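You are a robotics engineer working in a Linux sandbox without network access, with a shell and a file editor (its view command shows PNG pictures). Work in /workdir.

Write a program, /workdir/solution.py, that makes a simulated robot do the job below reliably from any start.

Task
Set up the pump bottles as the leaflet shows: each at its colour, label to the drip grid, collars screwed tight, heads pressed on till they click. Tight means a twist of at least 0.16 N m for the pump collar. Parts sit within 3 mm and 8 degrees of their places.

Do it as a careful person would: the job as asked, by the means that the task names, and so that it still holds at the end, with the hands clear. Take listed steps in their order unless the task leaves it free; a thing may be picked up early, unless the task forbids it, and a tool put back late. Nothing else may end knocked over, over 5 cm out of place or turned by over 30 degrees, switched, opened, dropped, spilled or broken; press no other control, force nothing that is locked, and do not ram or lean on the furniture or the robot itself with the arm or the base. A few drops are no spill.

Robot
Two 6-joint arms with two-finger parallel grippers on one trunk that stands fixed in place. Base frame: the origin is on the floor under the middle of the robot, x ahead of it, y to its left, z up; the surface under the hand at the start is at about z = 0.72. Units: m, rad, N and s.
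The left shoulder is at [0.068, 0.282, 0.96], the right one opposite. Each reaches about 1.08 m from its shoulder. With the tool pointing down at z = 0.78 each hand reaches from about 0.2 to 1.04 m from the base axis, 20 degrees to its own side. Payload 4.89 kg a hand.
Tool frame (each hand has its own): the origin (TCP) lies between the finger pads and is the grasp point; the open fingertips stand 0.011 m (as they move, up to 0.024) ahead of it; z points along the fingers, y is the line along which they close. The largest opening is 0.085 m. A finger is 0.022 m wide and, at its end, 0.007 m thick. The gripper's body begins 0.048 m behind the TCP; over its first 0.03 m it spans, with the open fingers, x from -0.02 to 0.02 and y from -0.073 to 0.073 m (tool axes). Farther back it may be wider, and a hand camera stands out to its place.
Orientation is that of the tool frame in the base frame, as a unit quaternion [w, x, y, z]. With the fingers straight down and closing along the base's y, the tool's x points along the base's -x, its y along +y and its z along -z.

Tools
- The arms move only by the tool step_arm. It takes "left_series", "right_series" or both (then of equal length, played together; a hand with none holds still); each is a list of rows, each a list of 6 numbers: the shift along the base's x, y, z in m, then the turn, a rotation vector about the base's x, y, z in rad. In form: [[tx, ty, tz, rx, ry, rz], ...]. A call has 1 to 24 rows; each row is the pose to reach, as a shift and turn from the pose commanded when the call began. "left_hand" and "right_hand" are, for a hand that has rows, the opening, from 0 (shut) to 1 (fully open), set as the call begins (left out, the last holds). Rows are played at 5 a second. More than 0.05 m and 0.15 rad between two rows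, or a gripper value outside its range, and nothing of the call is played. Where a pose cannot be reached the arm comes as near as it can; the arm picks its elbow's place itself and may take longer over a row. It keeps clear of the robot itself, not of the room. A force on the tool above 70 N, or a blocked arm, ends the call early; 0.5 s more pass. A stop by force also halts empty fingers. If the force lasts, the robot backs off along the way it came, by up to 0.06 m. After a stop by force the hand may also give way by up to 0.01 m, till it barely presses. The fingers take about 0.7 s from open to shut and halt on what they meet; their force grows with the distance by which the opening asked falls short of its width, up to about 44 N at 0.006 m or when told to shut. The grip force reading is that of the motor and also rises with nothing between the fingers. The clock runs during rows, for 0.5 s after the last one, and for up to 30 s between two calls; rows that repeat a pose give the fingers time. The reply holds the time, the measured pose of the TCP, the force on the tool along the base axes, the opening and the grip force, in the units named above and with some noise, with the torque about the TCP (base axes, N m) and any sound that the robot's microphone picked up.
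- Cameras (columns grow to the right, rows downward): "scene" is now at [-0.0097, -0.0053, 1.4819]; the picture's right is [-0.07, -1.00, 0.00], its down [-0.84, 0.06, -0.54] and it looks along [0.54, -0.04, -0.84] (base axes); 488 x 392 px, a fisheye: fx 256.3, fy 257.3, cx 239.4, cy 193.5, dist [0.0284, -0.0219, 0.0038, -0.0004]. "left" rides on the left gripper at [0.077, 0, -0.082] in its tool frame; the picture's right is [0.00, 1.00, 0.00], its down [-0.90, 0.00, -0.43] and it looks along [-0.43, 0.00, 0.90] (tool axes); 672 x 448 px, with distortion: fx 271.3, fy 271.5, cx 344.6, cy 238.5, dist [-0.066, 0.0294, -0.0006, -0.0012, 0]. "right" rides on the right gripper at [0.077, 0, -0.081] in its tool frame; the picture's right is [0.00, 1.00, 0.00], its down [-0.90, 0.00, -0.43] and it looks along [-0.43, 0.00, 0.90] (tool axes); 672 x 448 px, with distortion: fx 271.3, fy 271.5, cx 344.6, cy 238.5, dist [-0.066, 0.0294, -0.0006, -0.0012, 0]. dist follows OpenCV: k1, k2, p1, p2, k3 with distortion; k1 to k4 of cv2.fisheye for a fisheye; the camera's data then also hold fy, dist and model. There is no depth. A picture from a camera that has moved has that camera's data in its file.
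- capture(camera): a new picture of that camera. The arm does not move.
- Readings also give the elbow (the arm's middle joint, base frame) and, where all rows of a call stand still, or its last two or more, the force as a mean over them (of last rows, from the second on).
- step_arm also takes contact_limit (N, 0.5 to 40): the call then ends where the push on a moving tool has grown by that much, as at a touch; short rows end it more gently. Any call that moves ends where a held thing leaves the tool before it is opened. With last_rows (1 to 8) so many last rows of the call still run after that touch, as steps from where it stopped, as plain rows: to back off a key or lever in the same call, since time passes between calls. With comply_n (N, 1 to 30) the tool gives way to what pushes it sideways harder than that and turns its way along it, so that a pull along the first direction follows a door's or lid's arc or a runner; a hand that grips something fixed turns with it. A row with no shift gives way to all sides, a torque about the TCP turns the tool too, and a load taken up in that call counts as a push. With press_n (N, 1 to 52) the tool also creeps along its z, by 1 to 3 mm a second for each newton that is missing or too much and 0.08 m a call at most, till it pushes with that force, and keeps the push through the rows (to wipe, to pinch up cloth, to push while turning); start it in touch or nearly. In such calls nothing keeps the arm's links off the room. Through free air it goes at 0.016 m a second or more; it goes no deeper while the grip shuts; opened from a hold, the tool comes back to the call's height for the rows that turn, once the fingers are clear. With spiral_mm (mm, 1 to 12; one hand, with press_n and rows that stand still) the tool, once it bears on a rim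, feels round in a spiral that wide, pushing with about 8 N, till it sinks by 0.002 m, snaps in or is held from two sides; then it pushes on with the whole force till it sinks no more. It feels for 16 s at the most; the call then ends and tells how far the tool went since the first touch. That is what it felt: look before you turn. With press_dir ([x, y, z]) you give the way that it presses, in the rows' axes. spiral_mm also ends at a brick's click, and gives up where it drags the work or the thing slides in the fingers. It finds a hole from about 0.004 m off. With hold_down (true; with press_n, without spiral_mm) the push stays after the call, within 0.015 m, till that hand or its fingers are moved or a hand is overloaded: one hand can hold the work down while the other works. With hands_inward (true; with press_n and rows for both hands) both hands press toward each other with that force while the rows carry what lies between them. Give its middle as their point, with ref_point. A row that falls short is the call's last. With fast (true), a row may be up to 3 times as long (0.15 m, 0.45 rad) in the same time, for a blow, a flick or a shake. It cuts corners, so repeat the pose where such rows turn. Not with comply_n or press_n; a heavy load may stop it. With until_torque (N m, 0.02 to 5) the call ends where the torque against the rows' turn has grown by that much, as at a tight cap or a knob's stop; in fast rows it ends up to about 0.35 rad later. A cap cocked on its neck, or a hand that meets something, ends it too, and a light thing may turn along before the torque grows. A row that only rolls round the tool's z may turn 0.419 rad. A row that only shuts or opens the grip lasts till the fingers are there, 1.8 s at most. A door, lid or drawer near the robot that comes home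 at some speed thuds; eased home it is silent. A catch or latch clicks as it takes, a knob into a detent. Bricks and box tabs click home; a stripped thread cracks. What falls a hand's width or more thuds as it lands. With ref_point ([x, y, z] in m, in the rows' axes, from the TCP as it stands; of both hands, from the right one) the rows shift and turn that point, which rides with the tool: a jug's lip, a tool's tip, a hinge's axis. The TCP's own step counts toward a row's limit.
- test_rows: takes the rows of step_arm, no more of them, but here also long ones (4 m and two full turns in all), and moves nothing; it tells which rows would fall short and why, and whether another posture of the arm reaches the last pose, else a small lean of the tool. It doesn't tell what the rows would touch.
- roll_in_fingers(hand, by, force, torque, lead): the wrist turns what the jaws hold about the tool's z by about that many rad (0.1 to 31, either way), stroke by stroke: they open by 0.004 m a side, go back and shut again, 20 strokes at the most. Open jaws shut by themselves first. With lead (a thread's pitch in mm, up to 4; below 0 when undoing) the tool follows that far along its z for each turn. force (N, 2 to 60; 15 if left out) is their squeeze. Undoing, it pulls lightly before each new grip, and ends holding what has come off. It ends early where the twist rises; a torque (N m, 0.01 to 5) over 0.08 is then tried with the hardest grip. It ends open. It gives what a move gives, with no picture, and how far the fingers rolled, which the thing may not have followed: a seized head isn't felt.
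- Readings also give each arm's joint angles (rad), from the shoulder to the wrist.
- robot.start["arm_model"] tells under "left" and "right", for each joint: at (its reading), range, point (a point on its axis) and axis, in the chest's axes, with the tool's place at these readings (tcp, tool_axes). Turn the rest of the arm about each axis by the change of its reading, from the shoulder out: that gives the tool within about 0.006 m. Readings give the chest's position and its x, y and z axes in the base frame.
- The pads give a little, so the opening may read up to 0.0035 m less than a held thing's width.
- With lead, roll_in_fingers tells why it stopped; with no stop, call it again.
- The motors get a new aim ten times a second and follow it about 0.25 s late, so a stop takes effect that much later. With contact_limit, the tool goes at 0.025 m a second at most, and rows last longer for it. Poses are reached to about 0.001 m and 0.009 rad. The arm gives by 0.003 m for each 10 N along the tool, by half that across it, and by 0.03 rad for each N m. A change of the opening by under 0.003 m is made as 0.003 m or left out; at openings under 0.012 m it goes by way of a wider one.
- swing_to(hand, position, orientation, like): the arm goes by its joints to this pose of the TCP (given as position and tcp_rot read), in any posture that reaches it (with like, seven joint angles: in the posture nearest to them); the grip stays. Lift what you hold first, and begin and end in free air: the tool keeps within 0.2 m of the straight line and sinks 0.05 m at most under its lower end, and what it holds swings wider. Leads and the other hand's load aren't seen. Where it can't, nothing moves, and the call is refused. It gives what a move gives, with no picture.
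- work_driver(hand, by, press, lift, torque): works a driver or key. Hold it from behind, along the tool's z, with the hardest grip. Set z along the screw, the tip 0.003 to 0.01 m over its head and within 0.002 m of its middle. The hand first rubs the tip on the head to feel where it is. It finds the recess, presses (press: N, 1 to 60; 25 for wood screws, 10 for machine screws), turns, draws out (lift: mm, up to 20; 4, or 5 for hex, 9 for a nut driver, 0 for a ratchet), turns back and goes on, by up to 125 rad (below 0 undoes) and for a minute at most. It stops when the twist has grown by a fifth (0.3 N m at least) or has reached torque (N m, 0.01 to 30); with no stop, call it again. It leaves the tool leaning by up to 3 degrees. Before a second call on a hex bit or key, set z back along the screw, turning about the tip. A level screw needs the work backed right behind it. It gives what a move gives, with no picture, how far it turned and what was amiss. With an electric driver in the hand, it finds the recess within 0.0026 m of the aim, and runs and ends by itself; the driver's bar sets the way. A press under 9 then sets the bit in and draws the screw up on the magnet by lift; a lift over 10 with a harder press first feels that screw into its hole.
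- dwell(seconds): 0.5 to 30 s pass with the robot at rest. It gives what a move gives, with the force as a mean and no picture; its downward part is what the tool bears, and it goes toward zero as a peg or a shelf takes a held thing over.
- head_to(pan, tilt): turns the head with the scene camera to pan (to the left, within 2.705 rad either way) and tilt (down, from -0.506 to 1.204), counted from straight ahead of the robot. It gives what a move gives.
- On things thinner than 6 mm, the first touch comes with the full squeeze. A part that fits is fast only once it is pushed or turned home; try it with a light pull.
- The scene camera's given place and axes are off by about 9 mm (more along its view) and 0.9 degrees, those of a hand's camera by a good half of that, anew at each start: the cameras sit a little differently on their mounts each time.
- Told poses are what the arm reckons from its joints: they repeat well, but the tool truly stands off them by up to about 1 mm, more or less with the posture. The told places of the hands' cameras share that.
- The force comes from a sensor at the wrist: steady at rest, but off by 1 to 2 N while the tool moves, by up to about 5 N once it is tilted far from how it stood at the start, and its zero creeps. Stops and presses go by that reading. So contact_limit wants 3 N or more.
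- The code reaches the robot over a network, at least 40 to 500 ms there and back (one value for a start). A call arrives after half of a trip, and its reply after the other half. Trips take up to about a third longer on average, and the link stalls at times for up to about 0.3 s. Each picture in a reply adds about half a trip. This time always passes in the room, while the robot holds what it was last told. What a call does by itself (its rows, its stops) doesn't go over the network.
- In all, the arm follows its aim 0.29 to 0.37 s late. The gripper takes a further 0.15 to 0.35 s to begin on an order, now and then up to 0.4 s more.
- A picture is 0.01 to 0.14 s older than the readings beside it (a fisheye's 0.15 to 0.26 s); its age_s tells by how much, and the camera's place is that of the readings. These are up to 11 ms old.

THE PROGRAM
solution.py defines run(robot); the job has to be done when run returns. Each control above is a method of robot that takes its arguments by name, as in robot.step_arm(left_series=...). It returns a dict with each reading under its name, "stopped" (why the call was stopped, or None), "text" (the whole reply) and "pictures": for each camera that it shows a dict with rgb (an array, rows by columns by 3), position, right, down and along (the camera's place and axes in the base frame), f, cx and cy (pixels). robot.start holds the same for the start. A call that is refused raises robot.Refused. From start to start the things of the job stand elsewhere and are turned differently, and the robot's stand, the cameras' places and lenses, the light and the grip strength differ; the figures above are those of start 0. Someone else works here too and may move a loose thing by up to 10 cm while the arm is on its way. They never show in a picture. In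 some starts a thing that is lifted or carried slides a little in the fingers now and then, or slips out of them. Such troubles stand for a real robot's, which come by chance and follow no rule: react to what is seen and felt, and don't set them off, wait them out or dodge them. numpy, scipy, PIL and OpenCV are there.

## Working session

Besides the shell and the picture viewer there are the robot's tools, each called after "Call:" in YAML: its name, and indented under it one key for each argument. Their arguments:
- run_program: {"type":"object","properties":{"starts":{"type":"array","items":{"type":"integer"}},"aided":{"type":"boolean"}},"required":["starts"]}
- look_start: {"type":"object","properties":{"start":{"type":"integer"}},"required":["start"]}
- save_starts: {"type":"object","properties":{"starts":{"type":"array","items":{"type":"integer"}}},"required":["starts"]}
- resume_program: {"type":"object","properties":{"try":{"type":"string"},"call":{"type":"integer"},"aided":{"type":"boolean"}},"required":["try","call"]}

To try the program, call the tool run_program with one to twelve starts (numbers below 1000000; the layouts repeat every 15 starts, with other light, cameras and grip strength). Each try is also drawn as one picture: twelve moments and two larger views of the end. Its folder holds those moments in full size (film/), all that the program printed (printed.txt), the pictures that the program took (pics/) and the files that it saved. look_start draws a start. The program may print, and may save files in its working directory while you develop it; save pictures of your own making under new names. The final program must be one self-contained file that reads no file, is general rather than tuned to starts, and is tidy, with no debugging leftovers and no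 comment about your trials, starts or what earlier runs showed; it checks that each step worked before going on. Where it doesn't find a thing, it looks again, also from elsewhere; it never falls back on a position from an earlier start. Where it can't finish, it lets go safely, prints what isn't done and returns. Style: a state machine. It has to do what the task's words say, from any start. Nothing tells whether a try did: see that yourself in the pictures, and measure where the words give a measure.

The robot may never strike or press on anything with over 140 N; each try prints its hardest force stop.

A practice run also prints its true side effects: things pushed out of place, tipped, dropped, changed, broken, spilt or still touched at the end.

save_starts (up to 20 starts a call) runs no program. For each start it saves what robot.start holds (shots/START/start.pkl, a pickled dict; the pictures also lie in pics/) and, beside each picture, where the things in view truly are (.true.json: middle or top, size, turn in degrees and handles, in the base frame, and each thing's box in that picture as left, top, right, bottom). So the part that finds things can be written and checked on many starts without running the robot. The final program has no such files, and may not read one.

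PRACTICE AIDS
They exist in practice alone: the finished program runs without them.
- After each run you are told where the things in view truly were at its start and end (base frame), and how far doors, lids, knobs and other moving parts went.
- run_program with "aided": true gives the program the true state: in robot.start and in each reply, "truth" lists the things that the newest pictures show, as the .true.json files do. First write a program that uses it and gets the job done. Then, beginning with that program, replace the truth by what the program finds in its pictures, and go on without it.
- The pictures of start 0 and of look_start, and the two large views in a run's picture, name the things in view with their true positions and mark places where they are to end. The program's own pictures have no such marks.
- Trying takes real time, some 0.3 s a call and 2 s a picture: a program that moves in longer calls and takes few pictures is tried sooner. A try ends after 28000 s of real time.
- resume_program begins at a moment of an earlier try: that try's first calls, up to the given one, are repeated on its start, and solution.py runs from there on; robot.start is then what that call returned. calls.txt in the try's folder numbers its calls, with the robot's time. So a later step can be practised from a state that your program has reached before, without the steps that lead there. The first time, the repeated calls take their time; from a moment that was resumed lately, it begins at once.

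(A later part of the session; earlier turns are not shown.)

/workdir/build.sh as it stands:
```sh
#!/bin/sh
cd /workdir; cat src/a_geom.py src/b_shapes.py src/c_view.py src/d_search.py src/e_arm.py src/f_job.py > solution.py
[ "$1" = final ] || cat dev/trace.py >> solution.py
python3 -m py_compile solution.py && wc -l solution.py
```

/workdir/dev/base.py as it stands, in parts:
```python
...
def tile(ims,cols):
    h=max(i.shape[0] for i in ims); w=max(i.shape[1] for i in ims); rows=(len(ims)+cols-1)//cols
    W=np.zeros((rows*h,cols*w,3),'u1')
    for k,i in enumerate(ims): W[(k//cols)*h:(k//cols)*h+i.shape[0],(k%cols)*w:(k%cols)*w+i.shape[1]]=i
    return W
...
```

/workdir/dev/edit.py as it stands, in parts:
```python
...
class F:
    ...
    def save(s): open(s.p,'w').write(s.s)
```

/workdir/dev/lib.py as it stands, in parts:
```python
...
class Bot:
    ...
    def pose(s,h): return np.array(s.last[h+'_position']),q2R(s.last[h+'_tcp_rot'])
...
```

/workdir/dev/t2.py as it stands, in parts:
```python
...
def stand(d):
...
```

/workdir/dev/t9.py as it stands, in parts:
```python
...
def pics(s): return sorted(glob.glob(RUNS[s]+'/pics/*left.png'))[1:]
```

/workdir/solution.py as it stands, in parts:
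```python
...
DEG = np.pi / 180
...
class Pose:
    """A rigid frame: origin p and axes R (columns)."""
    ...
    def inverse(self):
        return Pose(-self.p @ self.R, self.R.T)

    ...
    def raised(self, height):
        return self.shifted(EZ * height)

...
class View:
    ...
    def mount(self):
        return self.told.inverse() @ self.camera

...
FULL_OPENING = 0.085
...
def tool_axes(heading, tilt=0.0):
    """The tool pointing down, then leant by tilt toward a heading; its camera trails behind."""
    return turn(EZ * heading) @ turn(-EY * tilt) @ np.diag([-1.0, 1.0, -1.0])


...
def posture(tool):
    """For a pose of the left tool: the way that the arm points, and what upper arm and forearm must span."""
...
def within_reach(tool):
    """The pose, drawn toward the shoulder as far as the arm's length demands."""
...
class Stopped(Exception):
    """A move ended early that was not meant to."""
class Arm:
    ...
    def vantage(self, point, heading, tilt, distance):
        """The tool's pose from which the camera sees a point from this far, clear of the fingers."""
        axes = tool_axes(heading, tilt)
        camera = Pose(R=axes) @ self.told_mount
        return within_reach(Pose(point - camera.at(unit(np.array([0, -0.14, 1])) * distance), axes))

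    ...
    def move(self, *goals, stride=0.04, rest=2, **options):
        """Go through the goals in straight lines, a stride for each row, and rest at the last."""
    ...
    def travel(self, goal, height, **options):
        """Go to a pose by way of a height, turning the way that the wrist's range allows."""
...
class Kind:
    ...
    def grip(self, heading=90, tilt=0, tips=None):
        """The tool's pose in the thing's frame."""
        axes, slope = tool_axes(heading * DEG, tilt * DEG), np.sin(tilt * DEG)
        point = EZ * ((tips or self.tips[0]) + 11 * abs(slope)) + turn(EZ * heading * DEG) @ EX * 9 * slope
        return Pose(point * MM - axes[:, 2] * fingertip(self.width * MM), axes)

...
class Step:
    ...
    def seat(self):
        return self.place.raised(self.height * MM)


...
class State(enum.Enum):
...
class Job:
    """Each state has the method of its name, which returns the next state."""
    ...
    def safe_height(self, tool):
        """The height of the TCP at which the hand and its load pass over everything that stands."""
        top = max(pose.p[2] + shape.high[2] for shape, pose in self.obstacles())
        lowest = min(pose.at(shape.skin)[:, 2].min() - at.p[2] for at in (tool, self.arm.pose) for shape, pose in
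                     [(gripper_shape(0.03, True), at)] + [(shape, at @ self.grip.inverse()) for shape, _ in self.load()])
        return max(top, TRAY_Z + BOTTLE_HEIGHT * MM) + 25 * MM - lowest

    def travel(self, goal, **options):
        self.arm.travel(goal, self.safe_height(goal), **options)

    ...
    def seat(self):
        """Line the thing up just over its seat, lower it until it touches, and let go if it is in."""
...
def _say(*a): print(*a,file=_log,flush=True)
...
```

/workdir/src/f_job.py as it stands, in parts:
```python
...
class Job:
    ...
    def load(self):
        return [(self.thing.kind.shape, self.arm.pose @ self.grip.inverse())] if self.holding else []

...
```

View /workdir/runs/019_start6/pics/032_left.png

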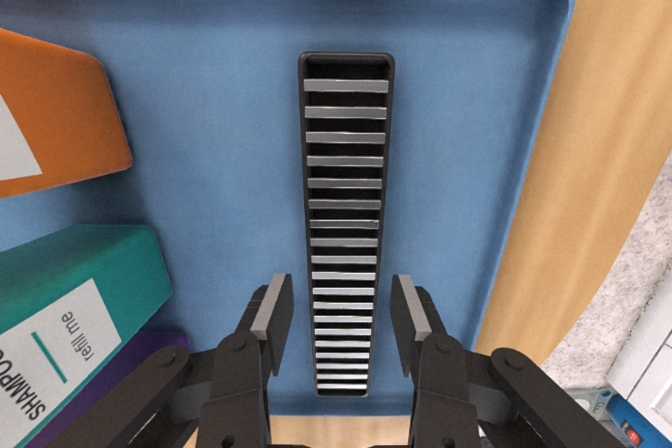

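```bash
cd /workdir && python3 - <<'E'
from PIL import Image
ims=[Image.open(f'runs/019_start6/pics/{n}_left.png') for n in ('041','043','046','051')]
W=Image.new('RGB',(1344,896))
for i,m in enumerate(ims): W.paste(m,((i%2)*672,(i//2)*448))
W.save('/tmp/m.png')
E
cut -c1-200 runs/019_start14/trace.txt | sed -n '/^SEAT 1 drip/,/^VERIFY 1 teal/p' | head -130
```

```text
SEAT 1 drip grid in its frame
  #31 t100 r6   [668.7 151.8 776.7] j1.60 F [-0.4, -0.2, -0.5] Tz 0.00 o36.0 
  #32 look
    load GRID d [ 0.  -0.1 -0.1] [0. 0. 0.] n 292 firm 0.95 best 0.95
    fit STAND+0 d [-0.   0.3 -0.1] [ 0.  0. -0.] n 248 s 0.85
  #33 t103 r4   [669.8 152.6 769. ] j1.59 F [-0.5, -0.4, -0.3] Tz 0.00 o36.0 
  #34 t105 r8  conta=4 [669.1 152.5 764.1] j1.59 F [0.0, -0.7, -0.8] Tz -0.01 o36.0 stopped in row 6 : touch; the commanded pose now lies on the row's line, as far along as the tool got
  #35 t106 r4   [669.4 152.7 776.4] j1.59 F [-0.3, -0.4, -1.2] Tz -0.01 o36.0 
SEAT 2 drip grid in its frame
  #36 t108 r3   [669.4 152.7 776.3] j1.59 F [-0.3, -0.3, -0.7] Tz -0.01 o36.0 
  #37 look
    load GRID d [-0.  -0.1 -0. ] [-0.  -0.1 -0.1] n 293 firm 0.95 best 0.95
    fit STAND+0 d [ 0.  -0.2 -0. ] [ 0.  0. -0.] n 264 s 0.78
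  #38 t110 r4   [669.2 151.3 769.4] j1.60 F [-0.1, -0.3, -0.5] Tz 0.00 o36.0 
  #39 t112 r8  conta=4 [669.1 151.4 762.2] j1.59 F [-0.8, -1.0, 1.3] Tz 0.02 o36.0 stopped in row 7 : touch; the commanded pose now lies on the row's line, as far along as the tool got
  #40 t114 r1 o=45  [669.2 151.4 762.2] j1.59 F [-0.2, -0.5, 0.2] Tz 0.01 o44.6 
VERIFY 1 drip grid in its frame
  #41 t115 r3   [669.6 151.5 802.3] j1.59 F [-0.3, -0.5, -0.4] Tz -0.01 o44.6 
  #42 t120 r20 o=85  [669.1 151.6 893.3] j0.02 F [-0.2, -0.7, -0.1] Tz 0.01 o85.0 
  #43 look
    fit STAND+0 d [-0.3 -0.1 -0.2] [0.  0.  0.1] n 570 s 0.79
    exam GRID d [ 0.  -0.2  0.9] [-0.1  0.1  0. ] n 275 s 0.87
CHOOSE 1 drip grid in its frame
APPROACH 1 orange bottle at its tab
    plan 0.1s [935.6 275.2 724.4] y-137.9 l0.0 heading -8 tilt 20 stretch 0.699
  #44 t124 r12 o=33  [922.5 276.8 894.2] j-0.13 F [-1.0, -1.6, -2.2] Tz 0.08 o33.1 
  #45 look
    find BOTTLE 0.4s [935.3 275.2 724.5] y-138.5 l0.0 n245 s0.92
GRASP 1 orange bottle at its tab
  #46 t126 r4  conta=5 [925.4 277.  881. ] j-0.14 F [-1.3, -1.5, -1.5] Tz 0.07 o33.1 
  #47 look
    fit BOTTLE d [-0.3  0.2  0.1] [ 0.   0.  -0.2] n 245 s 0.91
    fit BOTTLE d [-0.2  0.1  0.2] [ 0.   0.  -0.2] n 490 s 0.91
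  #48 t130 r10  conta=5 [930.4 275.4 850.4] j-0.15 F [-0.9, -1.5, -1.9] Tz 0.07 o33.1 
  #49 t131 r1 o=0  [930.3 275.4 850.4] j-0.15 F [-1.1, -1.4, -1.6] Tz 0.07 o23.8 
  #50 t133 r3   [930.5 275.3 879.9] j-0.15 F [-0.5, -1.5, -2.7] Tz 0.06 o23.8 
CARRY 1 orange bottle at its tab
  #51 t136 r12   [737.7 134.7 994.6] j0.77 F [-0.4, -1.1, -1.9] Tz 0.04 o23.8 
  #52 look
    load BOTTLE d [-0.4  0.5  0. ] [-0.3 -0.1 -0.4] n 190 firm 0.79 best 0.81
    fit STAND+1 d [-0.3 -0.4 -0.2] [0.  0.  0.1] n 641 s 0.82
SEAT 1 orange bottle at its tab
  #53 t139 r5   [737.9 133.5 896.5] j0.77 F [-1.2, -1.9, -1.1] Tz 0.06 o23.8 
  #54 look
    load BOTTLE d [ 0.4  0.  -0.2] [-0.   0.2  0.1] n 190 firm 0.81 best 0.82
    fit STAND+1 d [ 0.1  0.  -0.1] [ 0.  0. -0.] n 630 s 0.82
  #55 t141 r4   [737.8 133.6 887.8] j0.77 F [-1.2, -1.2, -1.7] Tz 0.05 o23.8 
  #56 t144 r7  conta=4 [738.  133.9 863.1] j0.77 F [-1.1, -1.3, -1.2] Tz 0.06 o23.8 
  #57 t146 r7  conta=4 [738.3 133.9 858. ] j0.77 F [-0.8, -1.5, -1.1] Tz 0.06 o23.8 stopped in row 5 : touch; the commanded pose now lies on the row's line, as far along as the tool got
  #58 t147 r1 o=33  [738.3 133.9 858. ] j0.76 F [-0.9, -1.6, -1.4] Tz 0.05 o33.5 
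VERIFY 1 orange bottle at its tab
  #59 t148 r3   [731.2 131.  897.4] j0.77 F [-0.9, -1.7, -1.8] Tz 0.06 o33.5 
  #60 t152 r11 o=85  [741.7 135.9 895.1] j0.02 F [-0.7, -0.5, -0.1] Tz -0.02 o85.3 
  #61 look
    fit STAND+1 d [-0.1  0.2  0.3] [ 0.  0. -0.] n 801 s 0.77
    exam BOTTLE d [-0.  -0.   0.7] [ 0.   0.1 -0.4] n 224 s 0.97
CHOOSE 1 orange bottle at its tab
APPROACH 1 teal bottle at its tab
    plan 0.0s [990.2 323.7 724.7] y-137.2 l0.0 heading -7 tilt 20 stretch 0.747
  #62 t157 r12 o=33  [976.  326.  901.9] j-0.18 F [-1.1, -1.1, -1.6] Tz 0.05 o33.5 
  #63 look
    find BOTTLE 0.3s [989.8 323.5 724.6] y-138.6 l0.0 n245 s0.90
GRASP 1 teal bottle at its tab
  #64 t160 r5  conta=5 [979.6 324.2 881.2] j-0.19 F [-1.3, -1.5, -1.7] Tz 0.06 o33.5 
  #65 look
    fit BOTTLE d [ 0.  -0.1 -0.3] [0.  0.  0.2] n 245 s 0.87
    fit BOTTLE d [ 0.1 -0.1 -0.3] [0.  0.  0.1] n 490 s 0.89
  #66 t163 r10  conta=5 [985.  323.9 850.1] j-0.20 F [-1.0, -1.5, -1.4] Tz 0.05 o33.5 
  #67 t165 r1 o=0  [985.  323.9 850.3] j-0.20 F [-1.1, -1.4, -1.3] Tz 0.04 o23.8 
  #68 t166 r3   [985.2 324.8 879.8] j-0.20 F [-0.7, -1.5, -2.4] Tz 0.06 o23.8 
CARRY 1 teal bottle at its tab
  #69 t170 r14   [ 752.2  208.7 1002.1] j0.66 F [-0.9, -1.6, -1.6] Tz 0.05 o23.8 
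  #70 look
    load BOTTLE d [ 3.5  1.2 -2.7] [0.1 2.9 1.8] n 190 firm 0.38 best 0.46
    fit STAND+2 d [ 0.3 -0.3 -0. ] [0. 0. 0.] n 618 s 0.89
SEAT 1 teal bottle at its tab
  #71 t173 r5   [750.8 206.2 895.1] j0.70 F [-1.0, -1.6, -1.3] Tz 0.05 o23.8 
  #72 look
    load BOTTLE d [ 0.3  0.3 -0.1] [-0.3  0.1 -0.5] n 188 firm 0.45 best 0.50
    fit STAND+2 d [ 0.  -0.2  0.1] [0.  0.  0.1] n 576 s 0.79
  #73 t175 r4   [750.5 206.3 886.8] j0.70 F [-0.9, -2.3, -1.6] Tz 0.06 o23.0 
  #74 t178 r7  conta=4 [750.8 206.2 865.8] j0.70 F [-0.7, -1.8, -1.2] Tz 0.08 o23.0 stopped in row 7 : touch; the commanded pose now lies on the row's line, as far along as the tool got
  #75 t180 r5   [750.7 206.2 894.4] j0.70 F [-1.1, -1.8, -2.0] Tz 0.03 o23.0 
SEAT 2 teal bottle at its tab
  #76 t181 r3   [750.8 206.3 894.4] j0.69 F [-0.8, -1.5, -2.1] Tz 0.05 o23.0 
  #77 look
    load BOTTLE d [ 4.8  0.8 -0.6] [-0.3  3.2  0.5] n 183 firm 0.37 best 0.51
    fit STAND+2 d [-0.1  0.1  0.1] [0. 0. 0.] n 578 s 0.78
  #78 t184 r4   [748.1 205.2 889.2] j0.71 F [-1.2, -2.9, -1.4] Tz 0.09 o23.0 
  #79 t186 r7  conta=4 [748.6 204.6 865.9] j0.71 F [-0.7, -1.7, -0.6] Tz 0.09 o23.0 stopped in row 7 : touch; the commanded pose now lies on the row's line, as far along as the tool got
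  #80 t204 r3  press=8 spira=2 [748.7 205.4 865.2] j0.71 F [2.0, -1.7, 5.1] Tz 0.30 o23.0 the left tool went since the first touch: [-0.0003, 0.0007, -0.0006]
  #81 t206 r6   [747.1 204.6 891.2] j0.72 F [-0.9, -2.1, -2.1] Tz 0.08 o23.0 
SEAT 3 teal bottle at its tab
  #82 t207 r3   [748.8 205.3 895.3] j0.71 F [-0.8, -2.1, -2.4] Tz 0.08 o23.0 
  #83 look
    load BOTTLE d [-0.1  0.3  0. ] [ 0.5 -0.   1.3] n 183 firm 0.42 best 0.44
    fit STAND+2 d [ 0.1  0.1 -0.1] [ 0.  0. -0.] n 562 s 0.78
  #84 t210 r4   [748.5 205.  889. ] j0.72 F [-1.0, -2.4, -1.7] Tz 0.09 o23.0 
  #85 t212 r7  conta=4 [748.5 204.9 865.4] j0.72 F [-1.2, -2.0, -0.7] Tz 0.07 o23.0 stopped in row 7 : touch; the commanded pose now lies on the row's line, as far along as the tool got
  #86 t230 r3  press=8 spira=2 [749.4 205.  864.9] j0.72 F [-1.0, 0.7, 6.3] Tz 0.33 o23.0 the left tool went since the first touch: [0.0005, 0.0001, -0.0005]
  #87 t232 r6   [749.4 204.6 891.2] j0.72 F [-1.2, -2.0, -2.0] Tz 0.05 o23.0 
SEAT 4 teal bottle at its tab
  #88 t234 r3   [748.3 204.9 895. ] j0.73 F [-1.1, -1.8, -1.9] Tz 0.04 o23.0 
  #89 look
    load BOTTLE d [ 5.1  0.5 -1.6] [-0.2  3.2  0.5] n 183 firm 0.39 best 0.48
    fit STAND+2 d [-0.1 -0.1  0.2] [0. 0. 0.] n 541 s 0.80
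  #90 t236 r4   [746.5 203.8 889.3] j0.74 F [-0.8, -2.0, -2.0] Tz 0.09 o23.0 
  #91 t238 r7  conta=4 [746.7 203.4 865.1] j0.74 F [-0.5, -2.3, 1.2] Tz 0.10 o23.0 
  #92 t240 r7  conta=4 [746.9 203.3 865. ] j0.74 F [-0.6, -2.2, -0.4] Tz 0.08 o23.0 stopped in row 3 : touch; the commanded pose now lies on the row's line, as far along as the tool got
  #93 t257 r3  press=8 spira=2 [747.2 204.3 864.5] j0.75 F [2.4, -0.6, 7.6] Tz 0.31 o23.0 the left tool went since the first touch: [-0.0003, 0.0004, -0.0005]
  #94 t259 r6   [745.8 203.8 890.9] j0.76 F [-1.5, -2.3, -2.6] Tz 0.06 o23.0 
SEAT 5 teal bottle at its tab
  #95 t261 r3   [747.1 204.5 896.4] j0.74 F [-1.3, -2.4, -2.0] Tz 0.07 o23.0 
  #96 look
    load BOTTLE d [-0.2 -0.  -0. ] [0.5 0.  0.9] n 181 firm 0.44 best 0.52
    fit STAND+2 d [-0.3 -0.2 -0.1] [ 0.  0. -0.] n 516 s 0.81
  #97 t263 r4   [746.8 203.4 888.6] j0.76 F [-1.1, -2.0, -1.9] Tz 0.09 o23.0 
  #98 t266 r7  conta=4 [746.9 203.5 864.6] j0.76 F [-1.1, -1.3, 0.6] Tz 0.06 o23.0 
  #99 t267 r7  conta=4 [746.8 203.7 864.5] j0.76 F [-0.8, -1.6, -0.6] Tz 0.08 o23.0 stopped in row 3 : touch; the commanded pose now lies on the row's line, as far along as the tool got
  #100 t284 r3  press=8 spira=2 [747.1 203.  864.2] j0.77 F [1.6, 0.3, 5.5] Tz 0.05 o23.0 the left tool went since the first touch: [0.0, -0.0008, -0.0002]
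  #101 t286 r6   [745.5 202.8 891.3] j0.77 F [-1.4, -2.2, -2.5] Tz 0.06 o23.0 
SEAT 6 teal bottle at its tab
  #102 t288 r3   [746.7 203.6 895.4] j0.76 F [-1.5, -2.0, -2.3] Tz 0.06 o23.0 
  #103 look
    load BOTTLE d [ 2.3  0.6 -0.6] [0.2 1.6 0.5] n 181 firm 0.38 best 0.49
    fit STAND+2 d [ 0.3 -0.1 -0. ] [ 0.  0. -0.] n 518 s 0.81
  #104 t291 r4   [745.6 202.7 889.7] j0.77 F [-1.2, -2.4, -1.9] Tz 0.11 o23.0 
  #105 t293 r7  conta=4 [745.6 202.3 864.5] j0.77 F [-1.2, -2.2, -1.1] Tz 0.09 o23.0 
  #106 t294 r7  conta=4 [745.9 203.1 864.4] j0.77 F [-0.7, -2.4, -1.4] Tz 0.10 o23.0 stopped in row 3 : touch; the commanded pose now lies on the row's line, as far along as the tool got
  #107 t312 r3  press=8 spira=2 [746.5 203.3 863.6] j0.75 F [0.8, 0.8, 5.5] Tz 0.32 o23.0 the left tool went since the first touch: [0.0002, 0.0, -0.0004]
```

View /tmp/m.png

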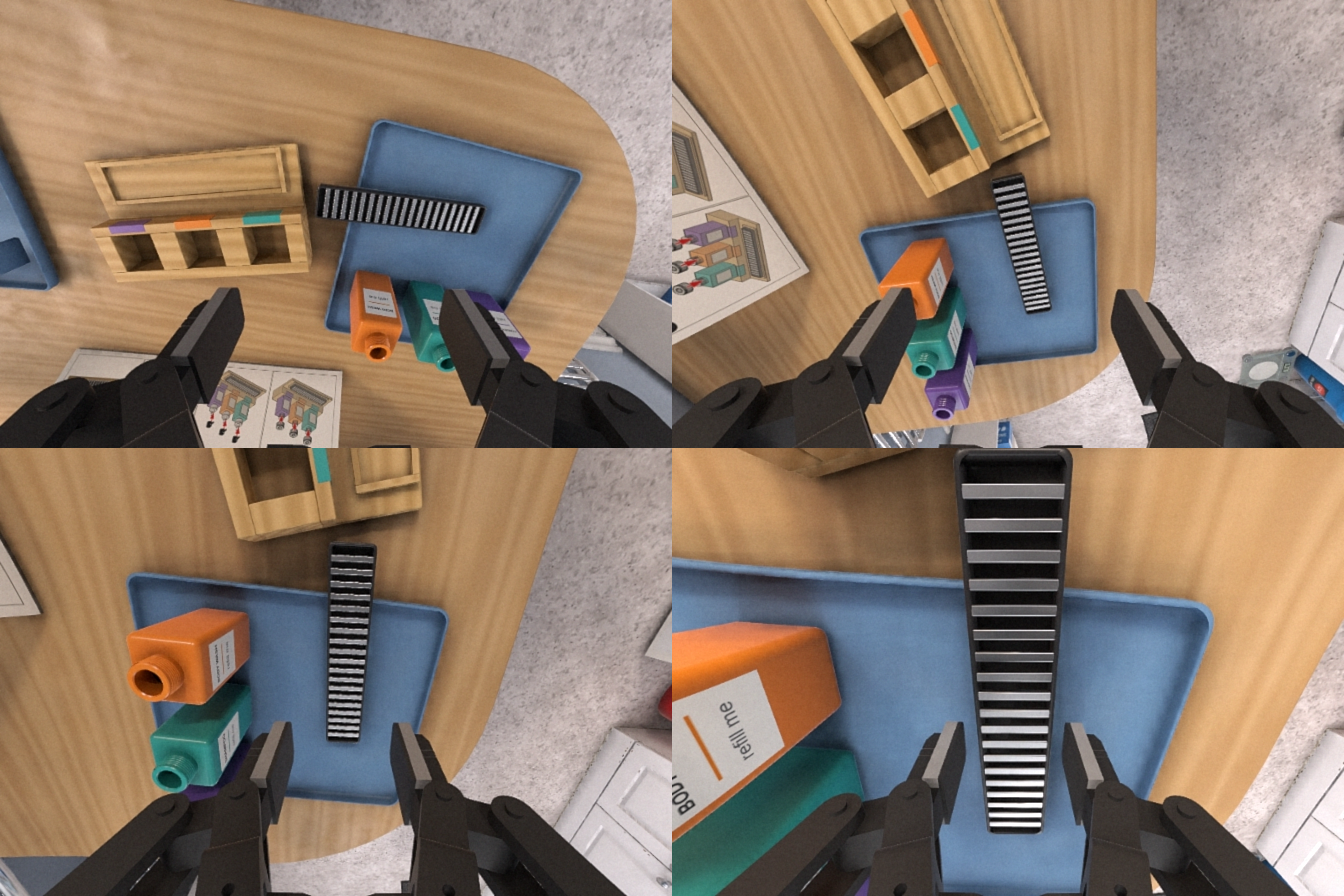

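```bash
cd /workdir && cat dev/base.py dev/crops.py dev/edit.py; cat dev/t21.py; python3 dev/crops.py 150 150 540 448 1.1 3 019_start14:52,70,72,77,89,103; cut -c1-200 runs/019_start14/trace.txt | sed -n '/^SEAT 7 teal/,/^CHOOSE 1 teal/p' | grep "load\|exam\|SEAT"
```

```text
import sys,glob,os,json,pickle,time
sys.path.insert(0,'/workdir/dev')
for _f in sorted(glob.glob('/workdir/src/[a-e]_*.py')): exec(open(_f).read())
from util import load,save
def fmt(p): return '%s yaw %.2f lean %.2f'%((p.p*1e3).round(2),p.yaw/DEG,p.lean/DEG)
CAM=Pose([0.07675,0,-0.0814],Rotation.from_matrix(np.array([[0,1,0],[-0.9026,0,-0.4305],[-0.4305,0,0.9026]]).T).as_matrix())
def mkview(path,mount=Pose(),w=0.085):
    v=View(load(path),mount); v.screens=[(gripper_shape(w),v.told@CAM.inverse())]; return v
def tile(ims,cols):
    h=max(i.shape[0] for i in ims); w=max(i.shape[1] for i in ims); rows=(len(ims)+cols-1)//cols
    W=np.zeros((rows*h,cols*w,3),'u1')
    for k,i in enumerate(ims): W[(k//cols)*h:(k//cols)*h+i.shape[0],(k%cols)*w:(k%cols)*w+i.shape[1]]=i
    return W
def draw(view,items,scale=3,crop=None):
    im=cv2.resize(view.rgb.astype('u1'),None,fx=scale,fy=scale,interpolation=cv2.INTER_CUBIC); allp=[]
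    for it in items:
        pts,px,nr=view.outline(it[0],it[1],it[2] if len(it)>2 else ())
        if not len(px): continue
        allp.append(px); off,st=view.find_edges(px,nr,1.5)
        for p,o,s in zip(px,off,st):
            q=(p+0.5)*scale-0.5
            cv2.circle(im,(int(q[0]*8),int(q[1]*8)),7,(0,255,0) if abs(o)<0.8 and s>7 else (255,0,0),-1,cv2.LINE_AA,3)
    if crop=='auto' and allp:
        a=np.vstack(allp); lo=np.maximum(a.min(0)-12,0).astype(int); hi=(a.max(0)+12).astype(int); crop=(*lo,*hi)
    if crop is not None and crop!='auto': im=im[crop[1]*scale:crop[3]*scale,crop[0]*scale:crop[2]*scale]
    return im
M13=Pose(np.array([-1.46,1.66,-3.3])*MM,turn(np.array([-0.18,-0.06,-0.89])*DEG))
def runpic(run,call):
    """picture file of the look with this call number in the trace"""
    d=glob.glob(f'/workdir/runs/{run}*')[0]
    looks=[int(l.split()[0][1:]) for l in open(d+'/trace.txt') if l.rstrip().endswith(' look')]
    return sorted(glob.glob(d+'/pics/*left.png'),key=lambda p:int(os.path.basename(p).split('_')[0]))[1:][looks.index(int(call))]
import re
def mount(s):
    if s==13: return M13
    mp,mR,sp,sR=pickle.load(open(f'/tmp/mo{s}.pkl','rb')); return Pose(mp,mR)
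def looks(run,pat):
    L=open(f'/workdir/runs/{run}/trace.txt').read().split('\n')
    return [[int(m.split()[0][1:]) for m in L[i+1:i+7] if m.endswith(' look')][0] for i,l in enumerate(L) if re.match(pat,l)]
exec(open('/workdir/dev/base.py').read())
# crops.py x0 y0 x1 y1 scale cols run:call ...
x0,y0,x1,y1=map(int,sys.argv[1:5]); sc=float(sys.argv[5]); cols=int(sys.argv[6]); ims=[]
for a in sys.argv[7:]:
    run,calls=a.split(':')
    for c in calls.split(','):
        im=cv2.resize(load(runpic(run,c))['rgb'][y0:y1,x0:x1],None,fx=sc,fy=sc,interpolation=cv2.INTER_CUBIC)
        cv2.putText(im,c,(4,16),0,.55,(255,255,0),2); ims.append(im)
cv2.imwrite('/tmp/m.png',tile(ims,cols)[...,::-1])
import re
class F:
    def __init__(s,p): s.p='/workdir/src/'+p; s.s=open(s.p).read()
    def rep(s,a,b,n=1):
        assert s.s.count(a)==n,(a,s.s.count(a)); s.s=s.s.replace(a,b)
    def method(s,name,new):
        m=re.search(r'(    @staticmethod\n|    @property\n)?    def %s\(.*?(?=\n    def |\n    @|\n    # ----|\n\ndef |\n\n@|\n\n[A-Zc])'%name,s.s,re.S); assert m,name
        s.s=s.s[:m.start()]+new+s.s[m.end()+(0 if new else 1):]
    def func(s,name,new):
        m=re.search(r'^def %s\(.*?(?=\n\n\n)'%name,s.s,re.S|re.M); assert m,name
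        s.s=s.s[:m.start()]+new.rstrip('\n')+s.s[m.end():]
    def save(s): open(s.p,'w').write(s.s)
exec(open('/workdir/dev/base.py').read()); exec(open('/workdir/src/f_job.py').read())
def mount(s):
    mp,mR,sp,sR=pickle.load(open(f'/tmp/mo{s}.pkl','rb')); return Pose(mp,mR)
import re,types
for s in (1,2,4,5,6,7):
    run=f'018_start{s}'; L=open(f'/workdir/runs/{run}/trace.txt').read().split('\n'); out=[]
    for i,l in enumerate(L):
        if re.match('(CARRY|SEAT) 1 head',l):
            c=[int(m.split()[0][1:]) for m in L[i+1:i+5] if m.endswith(' look')][0]
            v=mkview(runpic(run,c),mount(s),.0208); T=v.told@CAM.inverse()
            j=Job.__new__(Job); j.arm=types.SimpleNamespace(pose=T); j.thing=Thing(HEAD_KIND,None); j.holding=True; j.grip=HEAD_KIND.grip()
            a=j.load()[0][1]; j.follow_load(v); b=j.load()[0][1]
            f=fit_shape(HEAD,b,[v],standing(b,.1*MM,.1*MM),(1.5,))
            out.append('%s%s s%.2f'%(((b.p-a.p)@T.R*1e3).round(1),(turn_of(b.R@a.R.T)@T.R/DEG).round(0).astype(int),f.support))
    print(s,' '.join(out[:2]),'\n ',' '.join(out[2:4]),'\n ',' '.join(out[4:]))
SEAT 7 teal bottle at its tab
    load BOTTLE d [ 2.4  0.1 -1.2] [-0.6  1.7 -0.6] n 182 firm 0.40 best 0.51
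SEAT 8 teal bottle at its tab
    load BOTTLE d [ 0.4 -0.2 -0.1] [0.7 0.1 1. ] n 181 firm 0.44 best 0.49
SEAT 9 teal bottle at its tab
    load BOTTLE d [ 3.6  0.7 -1.5] [-0.6  2.1 -0.7] n 181 firm 0.42 best 0.52
SEAT 10 teal bottle at its tab
    load BOTTLE d [1.4 0.3 3. ] [ 0.7 -1.   1.5] n 182 firm 0.52 best 0.84
    exam BOTTLE d [ 0.   0.1 -0. ] [-0.3  0.2 -0.5] n 229 s 0.90
```

View /tmp/m.png

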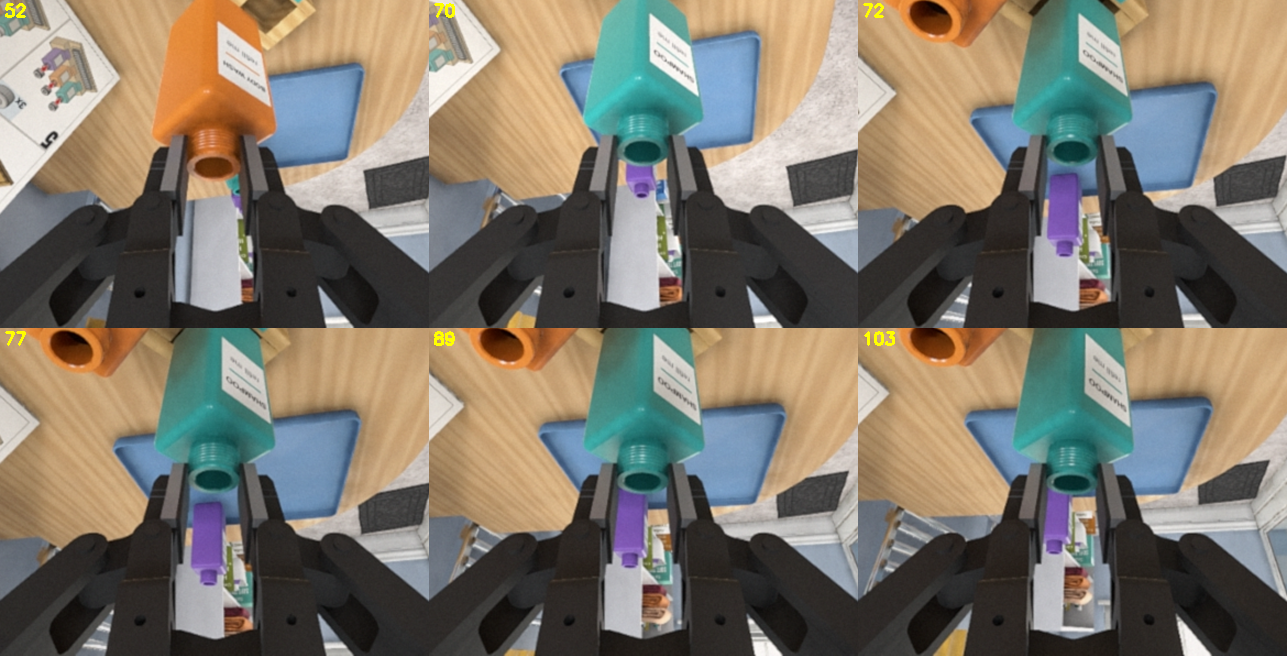

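```bash
cd /workdir && rm -rf /tmp/src_019 && cp -r src /tmp/src_019 && cat > dev/drop0.py <<'E'


# ---- dev: drop every thing somewhere on its way and photograph it
import pickle as _pk
_rng=[None]; _data=[]
def _carry(s):
    if _rng[0] is None: _rng[0]=np.random.default_rng(int(abs(s.stand.p[0])*1e7)%100000)
    rng=_rng[0]; kind=s.thing.kind
    put=s.stand@s.step.seat@s.grip; orig=Arm.step
    def step(a,rows,opening=None,**o):
        rows=np.array(rows); k=int(rng.integers(0,max(len(rows)-4,1)))
        if k: orig(a,rows[:k])
        orig(a,rows[k:k+4]-(rows[k-1] if k else 0),opening=kind.gape)
        _say('DROPPED at row',k,'of',len(rows)); raise Stopped('x')
    Arm.step=step
    try: s.travel(within_reach(put.raised(s.safe_height(put)-put.p[2])))
    except Stopped: pass
    Arm.step=orig; s.holding=False
    at=s.arm.pose@s.grip.inverse(); s.arm.move(within_reach(s.arm.pose.raised(0.04)))
    middle=np.r_[at.p[:2],0.735]; pics=[]
    for aside in (-35,35):
        heading=posture(Pose(middle,tool_axes(0)))[0]+aside*DEG
        s.travel(s.arm.vantage(middle,heading,0,0.3),opening=FULL_OPENING)
        r=s.robot.capture(camera='left'); pics.append((r['pictures']['left'],r.get('truth')))
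    _data.append(dict(kind=kind.name,at=(at.p,at.R),pics=pics,mount=(s.arm.mount.p,s.arm.mount.R),stand=(s.stand.p,s.stand.R),holes=s.holes,loose=[(t.kind.name,t.pose.p,t.pose.R) for t in s.loose if t is not s.thing]))
    _pk.dump(_data,open('drops.pkl','wb'))
    s.steps.remove(s.step); s.loose.remove(s.thing); s.visits.clear()
    return State.CHOOSE
Job.carry=_carry
def _skip(s):
    s.steps.remove(s.step); s.loose.remove(s.thing); s.visits.clear(); _say('SKIPPED'); return State.CHOOSE
Job.look_around=_skip
E
./build.sh && cat dev/drop0.py >> solution.py
```

```text
1512 solution.py
```

Call:
run_program:
  starts: [15,17,19,24]
  aided: true

```text
start 15: the program ran to its end; ended at 457 s after 204 calls; force stops 0; side effects: none; picture: runs/020_start15/film.png
truly, at the start (base frame, m): bamboo bottle stand middle [0.717, 0.12, 0.74], turned -105.0 degrees; teal bottle middle [1.03, 0.301, 0.781], turned -129.0 degrees; pump insert middle [0.604, -0.129, 0.786], turned -134.0 degrees; orange bottle middle [0.984, 0.244, 0.781], turned -129.0 degrees; pump insert middle [0.559, -0.176, 0.786], turned -134.0 degrees; purple bottle middle [1.075, 0.357, 0.781], turned -129.0 degrees; pump insert middle [0.513, -0.222, 0.786], turned -134.0 degrees; drip grid middle [0.936, 0.376, 0.731], turned -129.0 degrees; pump collar middle [0.542, -0.064, 0.732], turned -134.0 degrees; pump head middle [0.485, -0.009, 0.733], turned -134.0 degrees; pump collar middle [0.509, -0.116, 0.732], turned 106.0 degrees; pump head middle [0.437, -0.057, 0.733], turned -134.0 degrees; pump collar middle [0.447, -0.162, 0.732], turned -134.0 degrees; pump head middle [0.39, -0.106, 0.733], turned -134.0 degrees; pump parts tray middle [0.498, -0.116, 0.766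], turned -134.0 degrees; pump bottle leaflet middle [0.92, -0.138, 0.853], turned -135.0 degrees
truly, at the end (base frame, m): bamboo bottle stand middle [0.717, 0.12, 0.74], turned -105.0 degrees; teal bottle middle [1.008, 0.338, 0.746], turned 60.0 degrees; pump insert middle [0.639, -0.029, 0.729], turned -172.0 degrees; orange bottle middle [0.867, 0.107, 0.742], turned 70.0 degrees; pump insert middle [0.748, 0.173, 0.759], turned -25.0 degrees; purple bottle middle [0.899, 0.337, 0.76], turned -152.0 degrees; pump insert middle [0.66, -0.182, 0.735], turned -134.0 degrees; drip grid middle [0.936, 0.377, 0.731], turned -130.0 degrees; pump collar middle [0.832, 0.145, 0.736], turned -86.0 degrees; pump head middle [0.602, 0.08, 0.728], turned 9.0 degrees; pump collar middle [0.721, 0.034, 0.748], turned 164.0 degrees; pump head middle [0.645, 0.063, 0.741], turned 113.0 degrees; pump collar middle [0.578, -0.055, 0.732], turned 33.0 degrees; pump head middle [0.567, -0.084, 0.732], turned 134.0 degrees; pump parts tray middle [0.498, -0.116, 0.766], turned -134.0 degrees
Not done: all; the stand wasn't found

start 17: the program ran to its end; ended at 432 s after 209 calls; force stops 0; side effects: none; picture: runs/020_start17/film.png
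truly, at the start (base frame, m): bamboo bottle stand middle [0.734, 0.083, 0.74], turned -115.0 degrees; teal bottle middle [1.036, 0.274, 0.781], turned -139.0 degrees; pump insert middle [0.604, -0.139, 0.786], turned -137.0 degrees; orange bottle middle [0.981, 0.227, 0.781], turned -139.0 degrees; pump insert middle [0.556, -0.183, 0.786], turned -137.0 degrees; purple bottle middle [1.091, 0.322, 0.781], turned -139.0 degrees; pump insert middle [0.509, -0.228, 0.786], turned -137.0 degrees; drip grid middle [0.957, 0.365, 0.731], turned -139.0 degrees; pump collar middle [0.545, -0.071, 0.732], turned -137.0 degrees; pump head middle [0.491, -0.013, 0.733], turned -137.0 degrees; pump collar middle [0.557, -0.124, 0.732], turned 130.0 degrees; pump head middle [0.441, -0.059, 0.733], turned -137.0 degrees; pump collar middle [0.445, -0.164, 0.732], turned -137.0 degrees; pump head middle [0.391, -0.105, 0.733], turned -137.0 degrees; pump parts tray middle [0.499, -0.121, 0.766], turned -137.0 degrees; pump bottle leaflet middle [0.963, -0.143, 0.853], turned -138.0 degrees
truly, at the end (base frame, m): 
Not done: all; the stand wasn't found

start 19: the program ran to its end; ended at 408 s after 203 calls; force stops 0; side effects: none; picture: runs/020_start19/film.png
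truly, at the start (base frame, m): bamboo bottle stand middle [0.706, 0.196, 0.74], turned -118.0 degrees; teal bottle middle [0.953, 0.365, 0.781], turned -130.0 degrees; pump insert middle [0.565, -0.034, 0.786], turned -137.0 degrees; orange bottle middle [0.907, 0.309, 0.781], turned -130.0 degrees; pump insert middle [0.517, -0.079, 0.786], turned -137.0 degrees; purple bottle middle [1.0, 0.421, 0.781], turned -130.0 degrees; pump insert middle [0.47, -0.123, 0.786], turned -137.0 degrees; drip grid middle [0.861, 0.442, 0.731], turned -130.0 degrees; pump collar middle [0.506, 0.034, 0.732], turned -137.0 degrees; pump head middle [0.452, 0.092, 0.733], turned -137.0 degrees; pump collar middle [0.456, -0.012, 0.732], turned -137.0 degrees; pump head middle [0.402, 0.046, 0.733], turned -137.0 degrees; pump collar middle [0.406, -0.059, 0.732], turned -137.0 degrees; pump head middle [0.352, 0.0, 0.733], turned -137.0 degrees; pump parts tray middle [0.46, -0.016, 0.766], turned -137.0 degrees; pump bottle leaflet middle [0.868, -0.035, 0.853], turned -139.0 degrees
truly, at the end (base frame, m): bamboo bottle stand middle [0.706, 0.196, 0.74], turned -118.0 degrees; teal bottle middle [0.957, 0.366, 0.781], turned -136.0 degrees; pump insert middle [0.616, 0.052, 0.729], turned 8.0 degrees; orange bottle middle [0.911, 0.31, 0.781], turned -138.0 degrees; pump insert middle [0.517, -0.078, 0.786], turned -122.0 degrees; purple bottle middle [1.099, 0.436, 0.752], turned 50.0 degrees; pump insert middle [0.695, -0.035, 0.729], turned 128.0 degrees; drip grid middle [0.671, 0.246, 0.743], turned -124.0 degrees; pump collar middle [0.7, 0.158, 0.768], turned -126.0 degrees; pump head middle [0.649, 0.147, 0.743], turned -109.0 degrees; pump collar middle [0.74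, 0.222, 0.768], turned -128.0 degrees; pump head middle [0.443, 0.001, 0.733], turned -136.0 degrees; pump collar middle [0.542, 0.021, 0.732], turned -133.0 degrees; pump head middle [0.658, 0.018, 0.729], turned 67.0 degrees; pump bottle leaflet middle [0.868, -0.035, 0.853], turned -139.0 degrees; pump parts tray middle [0.46, -0.016, 0.766], turned -137.0 degrees
Not done: all; the stand wasn't found

start 24: the program ran to its end; ended at 419 s after 204 calls; force stops 0; side effects: none; picture: runs/020_start24/film.png
truly, at the start (base frame, m): bamboo bottle stand middle [0.733, 0.03, 0.74], turned -141.0 degrees; teal bottle middle [1.032, 0.231, 0.781], turned -138.0 degrees; pump insert middle [0.639, -0.172, 0.786], turned -135.0 degrees; orange bottle middle [0.978, 0.183, 0.781], turned -138.0 degrees; pump insert middle [0.593, -0.218, 0.786], turned -135.0 degrees; purple bottle middle [1.086, 0.28, 0.781], turned -138.0 degrees; pump insert middle [0.547, -0.264, 0.786], turned -135.0 degrees; drip grid middle [0.952, 0.321, 0.731], turned -138.0 degrees; pump collar middle [0.577, -0.106, 0.732], turned -135.0 degrees; pump head middle [0.521, -0.05, 0.733], turned -135.0 degrees; pump collar middle [0.529, -0.154, 0.732], turned -135.0 degrees; pump head middle [0.473, -0.098, 0.733], turned -135.0 degrees; pump collar middle [0.481, -0.202, 0.732], turned -135.0 degrees; pump head middle [0.425, -0.146, 0.733], turned -135.0 degrees; pump parts tray middle [0.532, -0.158, 0.766], turned -135.0 degrees; empty bottle tray middle [0.992, 0.276, 0.728], turned -138.0 degrees
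truly, at the end (base frame, m): bamboo bottle stand middle [0.733, 0.03, 0.74], turned -141.0 degrees; teal bottle middle [1.013, 0.243, 0.746], turned 64.0 degrees; pump insert middle [0.64, -0.172, 0.786], turned -118.0 degrees; orange bottle middle [0.861, -0.05, 0.742], turned -170.0 degrees; pump insert middle [0.713, -0.057, 0.767], turned -156.0 degrees; purple bottle middle [1.167, 0.17, 0.749], turned -89.0 degrees; pump insert middle [0.687, -0.049, 0.764], turned 175.0 degrees; drip grid middle [0.933, 0.311, 0.731], turned -138.0 degrees; pump collar middle [0.632, -0.061, 0.728], turned 1.0 degrees; pump head middle [0.739, 0.0, 0.746], turned -37.0 degrees; pump collar middle [0.658, -0.097, 0.737], turned -18.0 degrees; pump head middle [0.677, 0.016, 0.74], turned -40.0 degrees; pump collar middle [0.601, -0.125, 0.732], turned 68.0 degrees; pump head middle [0.581, -0.141, 0.733], turned -123.0 degrees; pump parts tray middle [0.532, -0.158, 0.766], turned -135.0 degrees
Not done: all; the stand wasn't found
```

```bash
cd /workdir && ls runs/020_start15 && cat > dev/d1.py <<'E'
exec(open('/workdir/dev/base.py').read())
import sys
ims=[]
for s in sys.argv[1:]:
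    D=pickle.load(open(f'/workdir/runs/020_start{s}/drops.pkl','rb'))
    for i,d in enumerate(D):
        im=np.ascontiguousarray(d['pics'][0][0]['rgb'][20:400,130:560]).copy()
        cv2.putText(im,f"{s}:{i} {d['kind']} z{d['at'][0][2]:.2f}",(4,16),0,.55,(255,255,0),2); ims.append(cv2.resize(im,None,fx=.8,fy=.8,interpolation=cv2.INTER_AREA))
cv2.imwrite('/tmp/m.png',tile(ims,5)[...,::-1])
E
python3 dev/d1.py 15; grep -h "DROPPED\|SKIP" runs/020_start*/trace.txt | tr '\n' ';'
```

```text
calls.txt
drops.pkl
film
film.png
pics
printed.txt
solution.py
trace.txt
DROPPED at row 2 of 15;DROPPED at row 3 of 13;DROPPED at row 3 of 13;DROPPED at row 5 of 18;DROPPED at row 2 of 14;DROPPED at row 9 of 14;DROPPED at row 5 of 13;DROPPED at row 10 of 15;DROPPED at row 7 of 17;DROPPED at row 8 of 13;DROPPED at row 7 of 15;DROPPED at row 10 of 15;DROPPED at row 4 of 16;DROPPED at row 3 of 16;DROPPED at row 8 of 13;DROPPED at row 8 of 13;DROPPED at row 3 of 18;DROPPED at row 9 of 14;DROPPED at row 0 of 14;DROPPED at row 5 of 12;DROPPED at row 5 of 15;DROPPED at row 0 of 16;DROPPED at row 5 of 13;DROPPED at row 2 of 15;DROPPED at row 6 of 15;DROPPED at row 5 of 15;DROPPED at row 9 of 14;DROPPED at row 0 of 12;DROPPED at row 1 of 12;DROPPED at row 2 of 17;DROPPED at row 1 of 16;DROPPED at row 1 of 12;DROPPED at row 4 of 13;DROPPED at row 12 of 17;DROPPED at row 8 of 13;DROPPED at row 5 of 15;DROPPED at row 2 of 17;DROPPED at row 6 of 14;DROPPED at row 8 of 16;DROPPED at row 3 of 15;DROPPED at row 9 of 14;DROPPED at row 4 of 13;DROPPED at row 4 of 19;DROPPED at row 1 of 13;DROPPED at row 4 of 12;DROPPED at row 4 of 11;DROPPED at row 5 of 14;DROPPED at row 5 of 13;DROPPED at row 7 of 13;DROPPED at row 8 of 14;DROPPED at row 6 of 14;DROPPED at row 5 of 14;
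```

View /tmp/m.png

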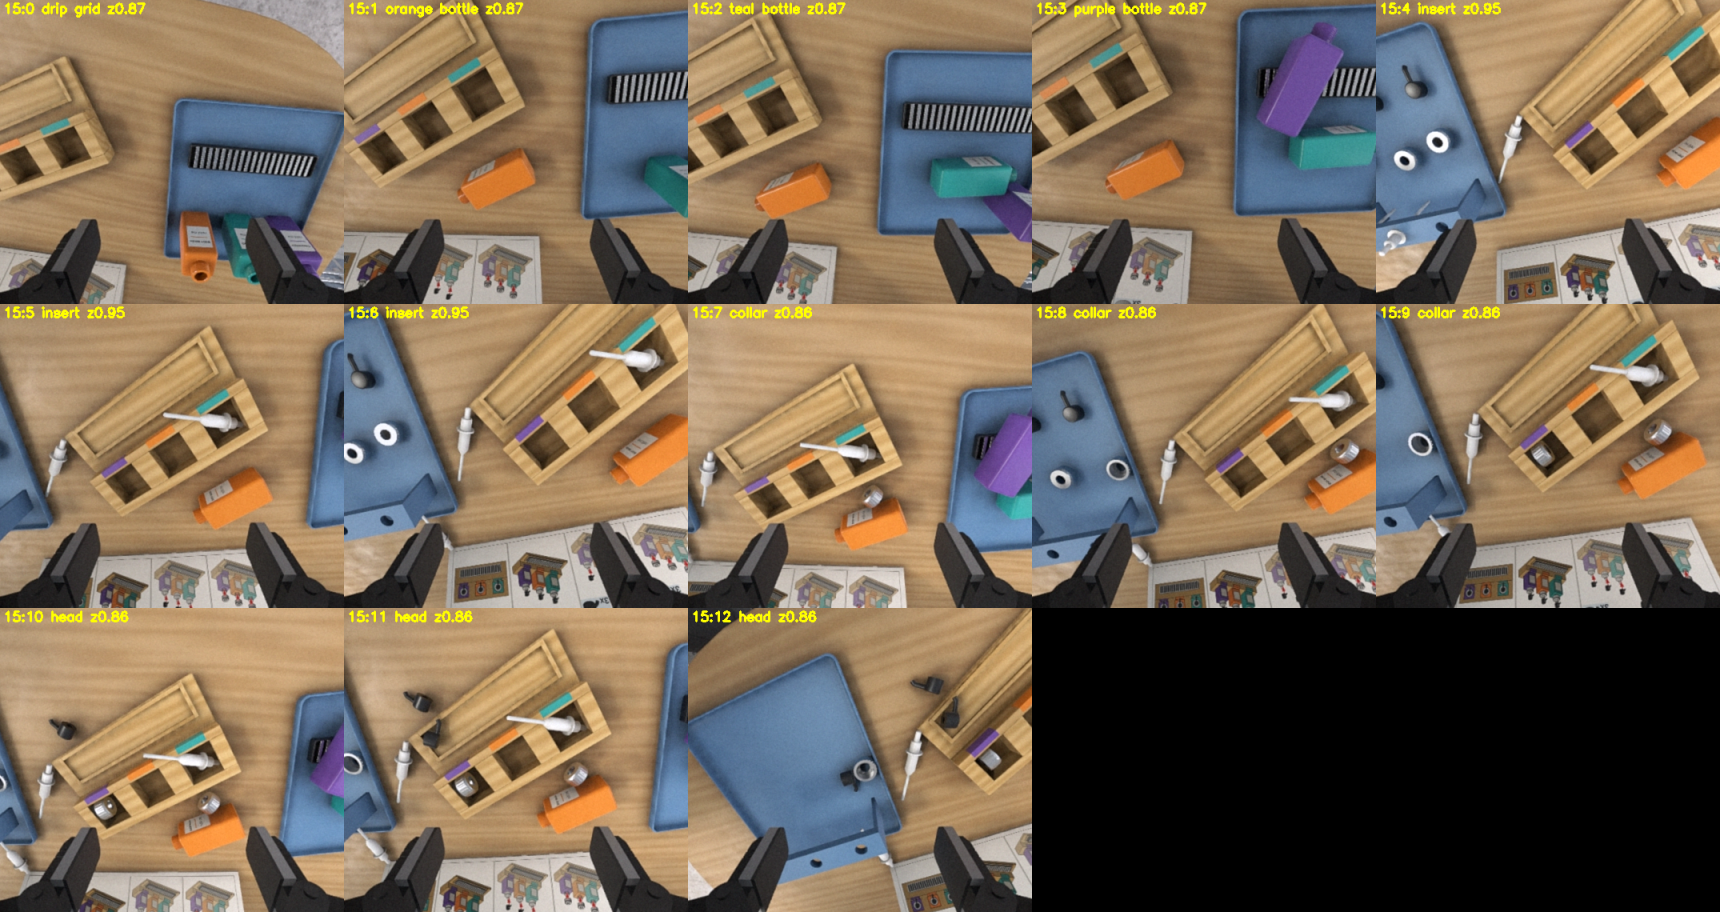

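```bash
cd /workdir && cat > dev/d1.py <<'E'
exec(open('/workdir/dev/base.py').read())
import sys
ims=[]
for s in sys.argv[1:]:
    D=pickle.load(open(f'/workdir/runs/020_start{s}/drops.pkl','rb'))
    for i,d in enumerate(D):
        if i not in (0,3,6,9,12): continue
        im=np.ascontiguousarray(d['pics'][0][0]['rgb'][10:350,130:560]).copy()
        cv2.putText(im,f"{s}:{i} {d['kind']} z{d['at'][0][2]:.2f}",(4,16),0,.55,(255,255,0),2); ims.append(cv2.resize(im,None,fx=.85,fy=.85,interpolation=cv2.INTER_AREA))
cv2.imwrite('/tmp/m.png',tile(ims,5)[...,::-1])
print(D[5]['pics'][0][1][:3])
E
python3 dev/d1.py 17 19 24
```

```text
[{'name': 'bamboo bottle stand', 'centre': [0.733, 0.03, 0.74], 'size': [0.234, 0.138, 0.04], 'yaw': -141.0, 'tilt': 0, 'foot_top_z': [0.72, 0.76]}, {'name': 'teal bottle', 'centre': [1.013, 0.243, 0.746], 'size': [0.045, 0.045, 0.114], 'yaw': 64.0, 'tilt': 90, 'foot_top_z': [0.724, 0.769]}, {'name': 'pump insert', 'centre': [0.64, -0.172, 0.786], 'size': [0.024, 0.024, 0.115], 'yaw': -118.0, 'tilt': 0, 'foot_top_z': [0.729, 0.844]}]
```

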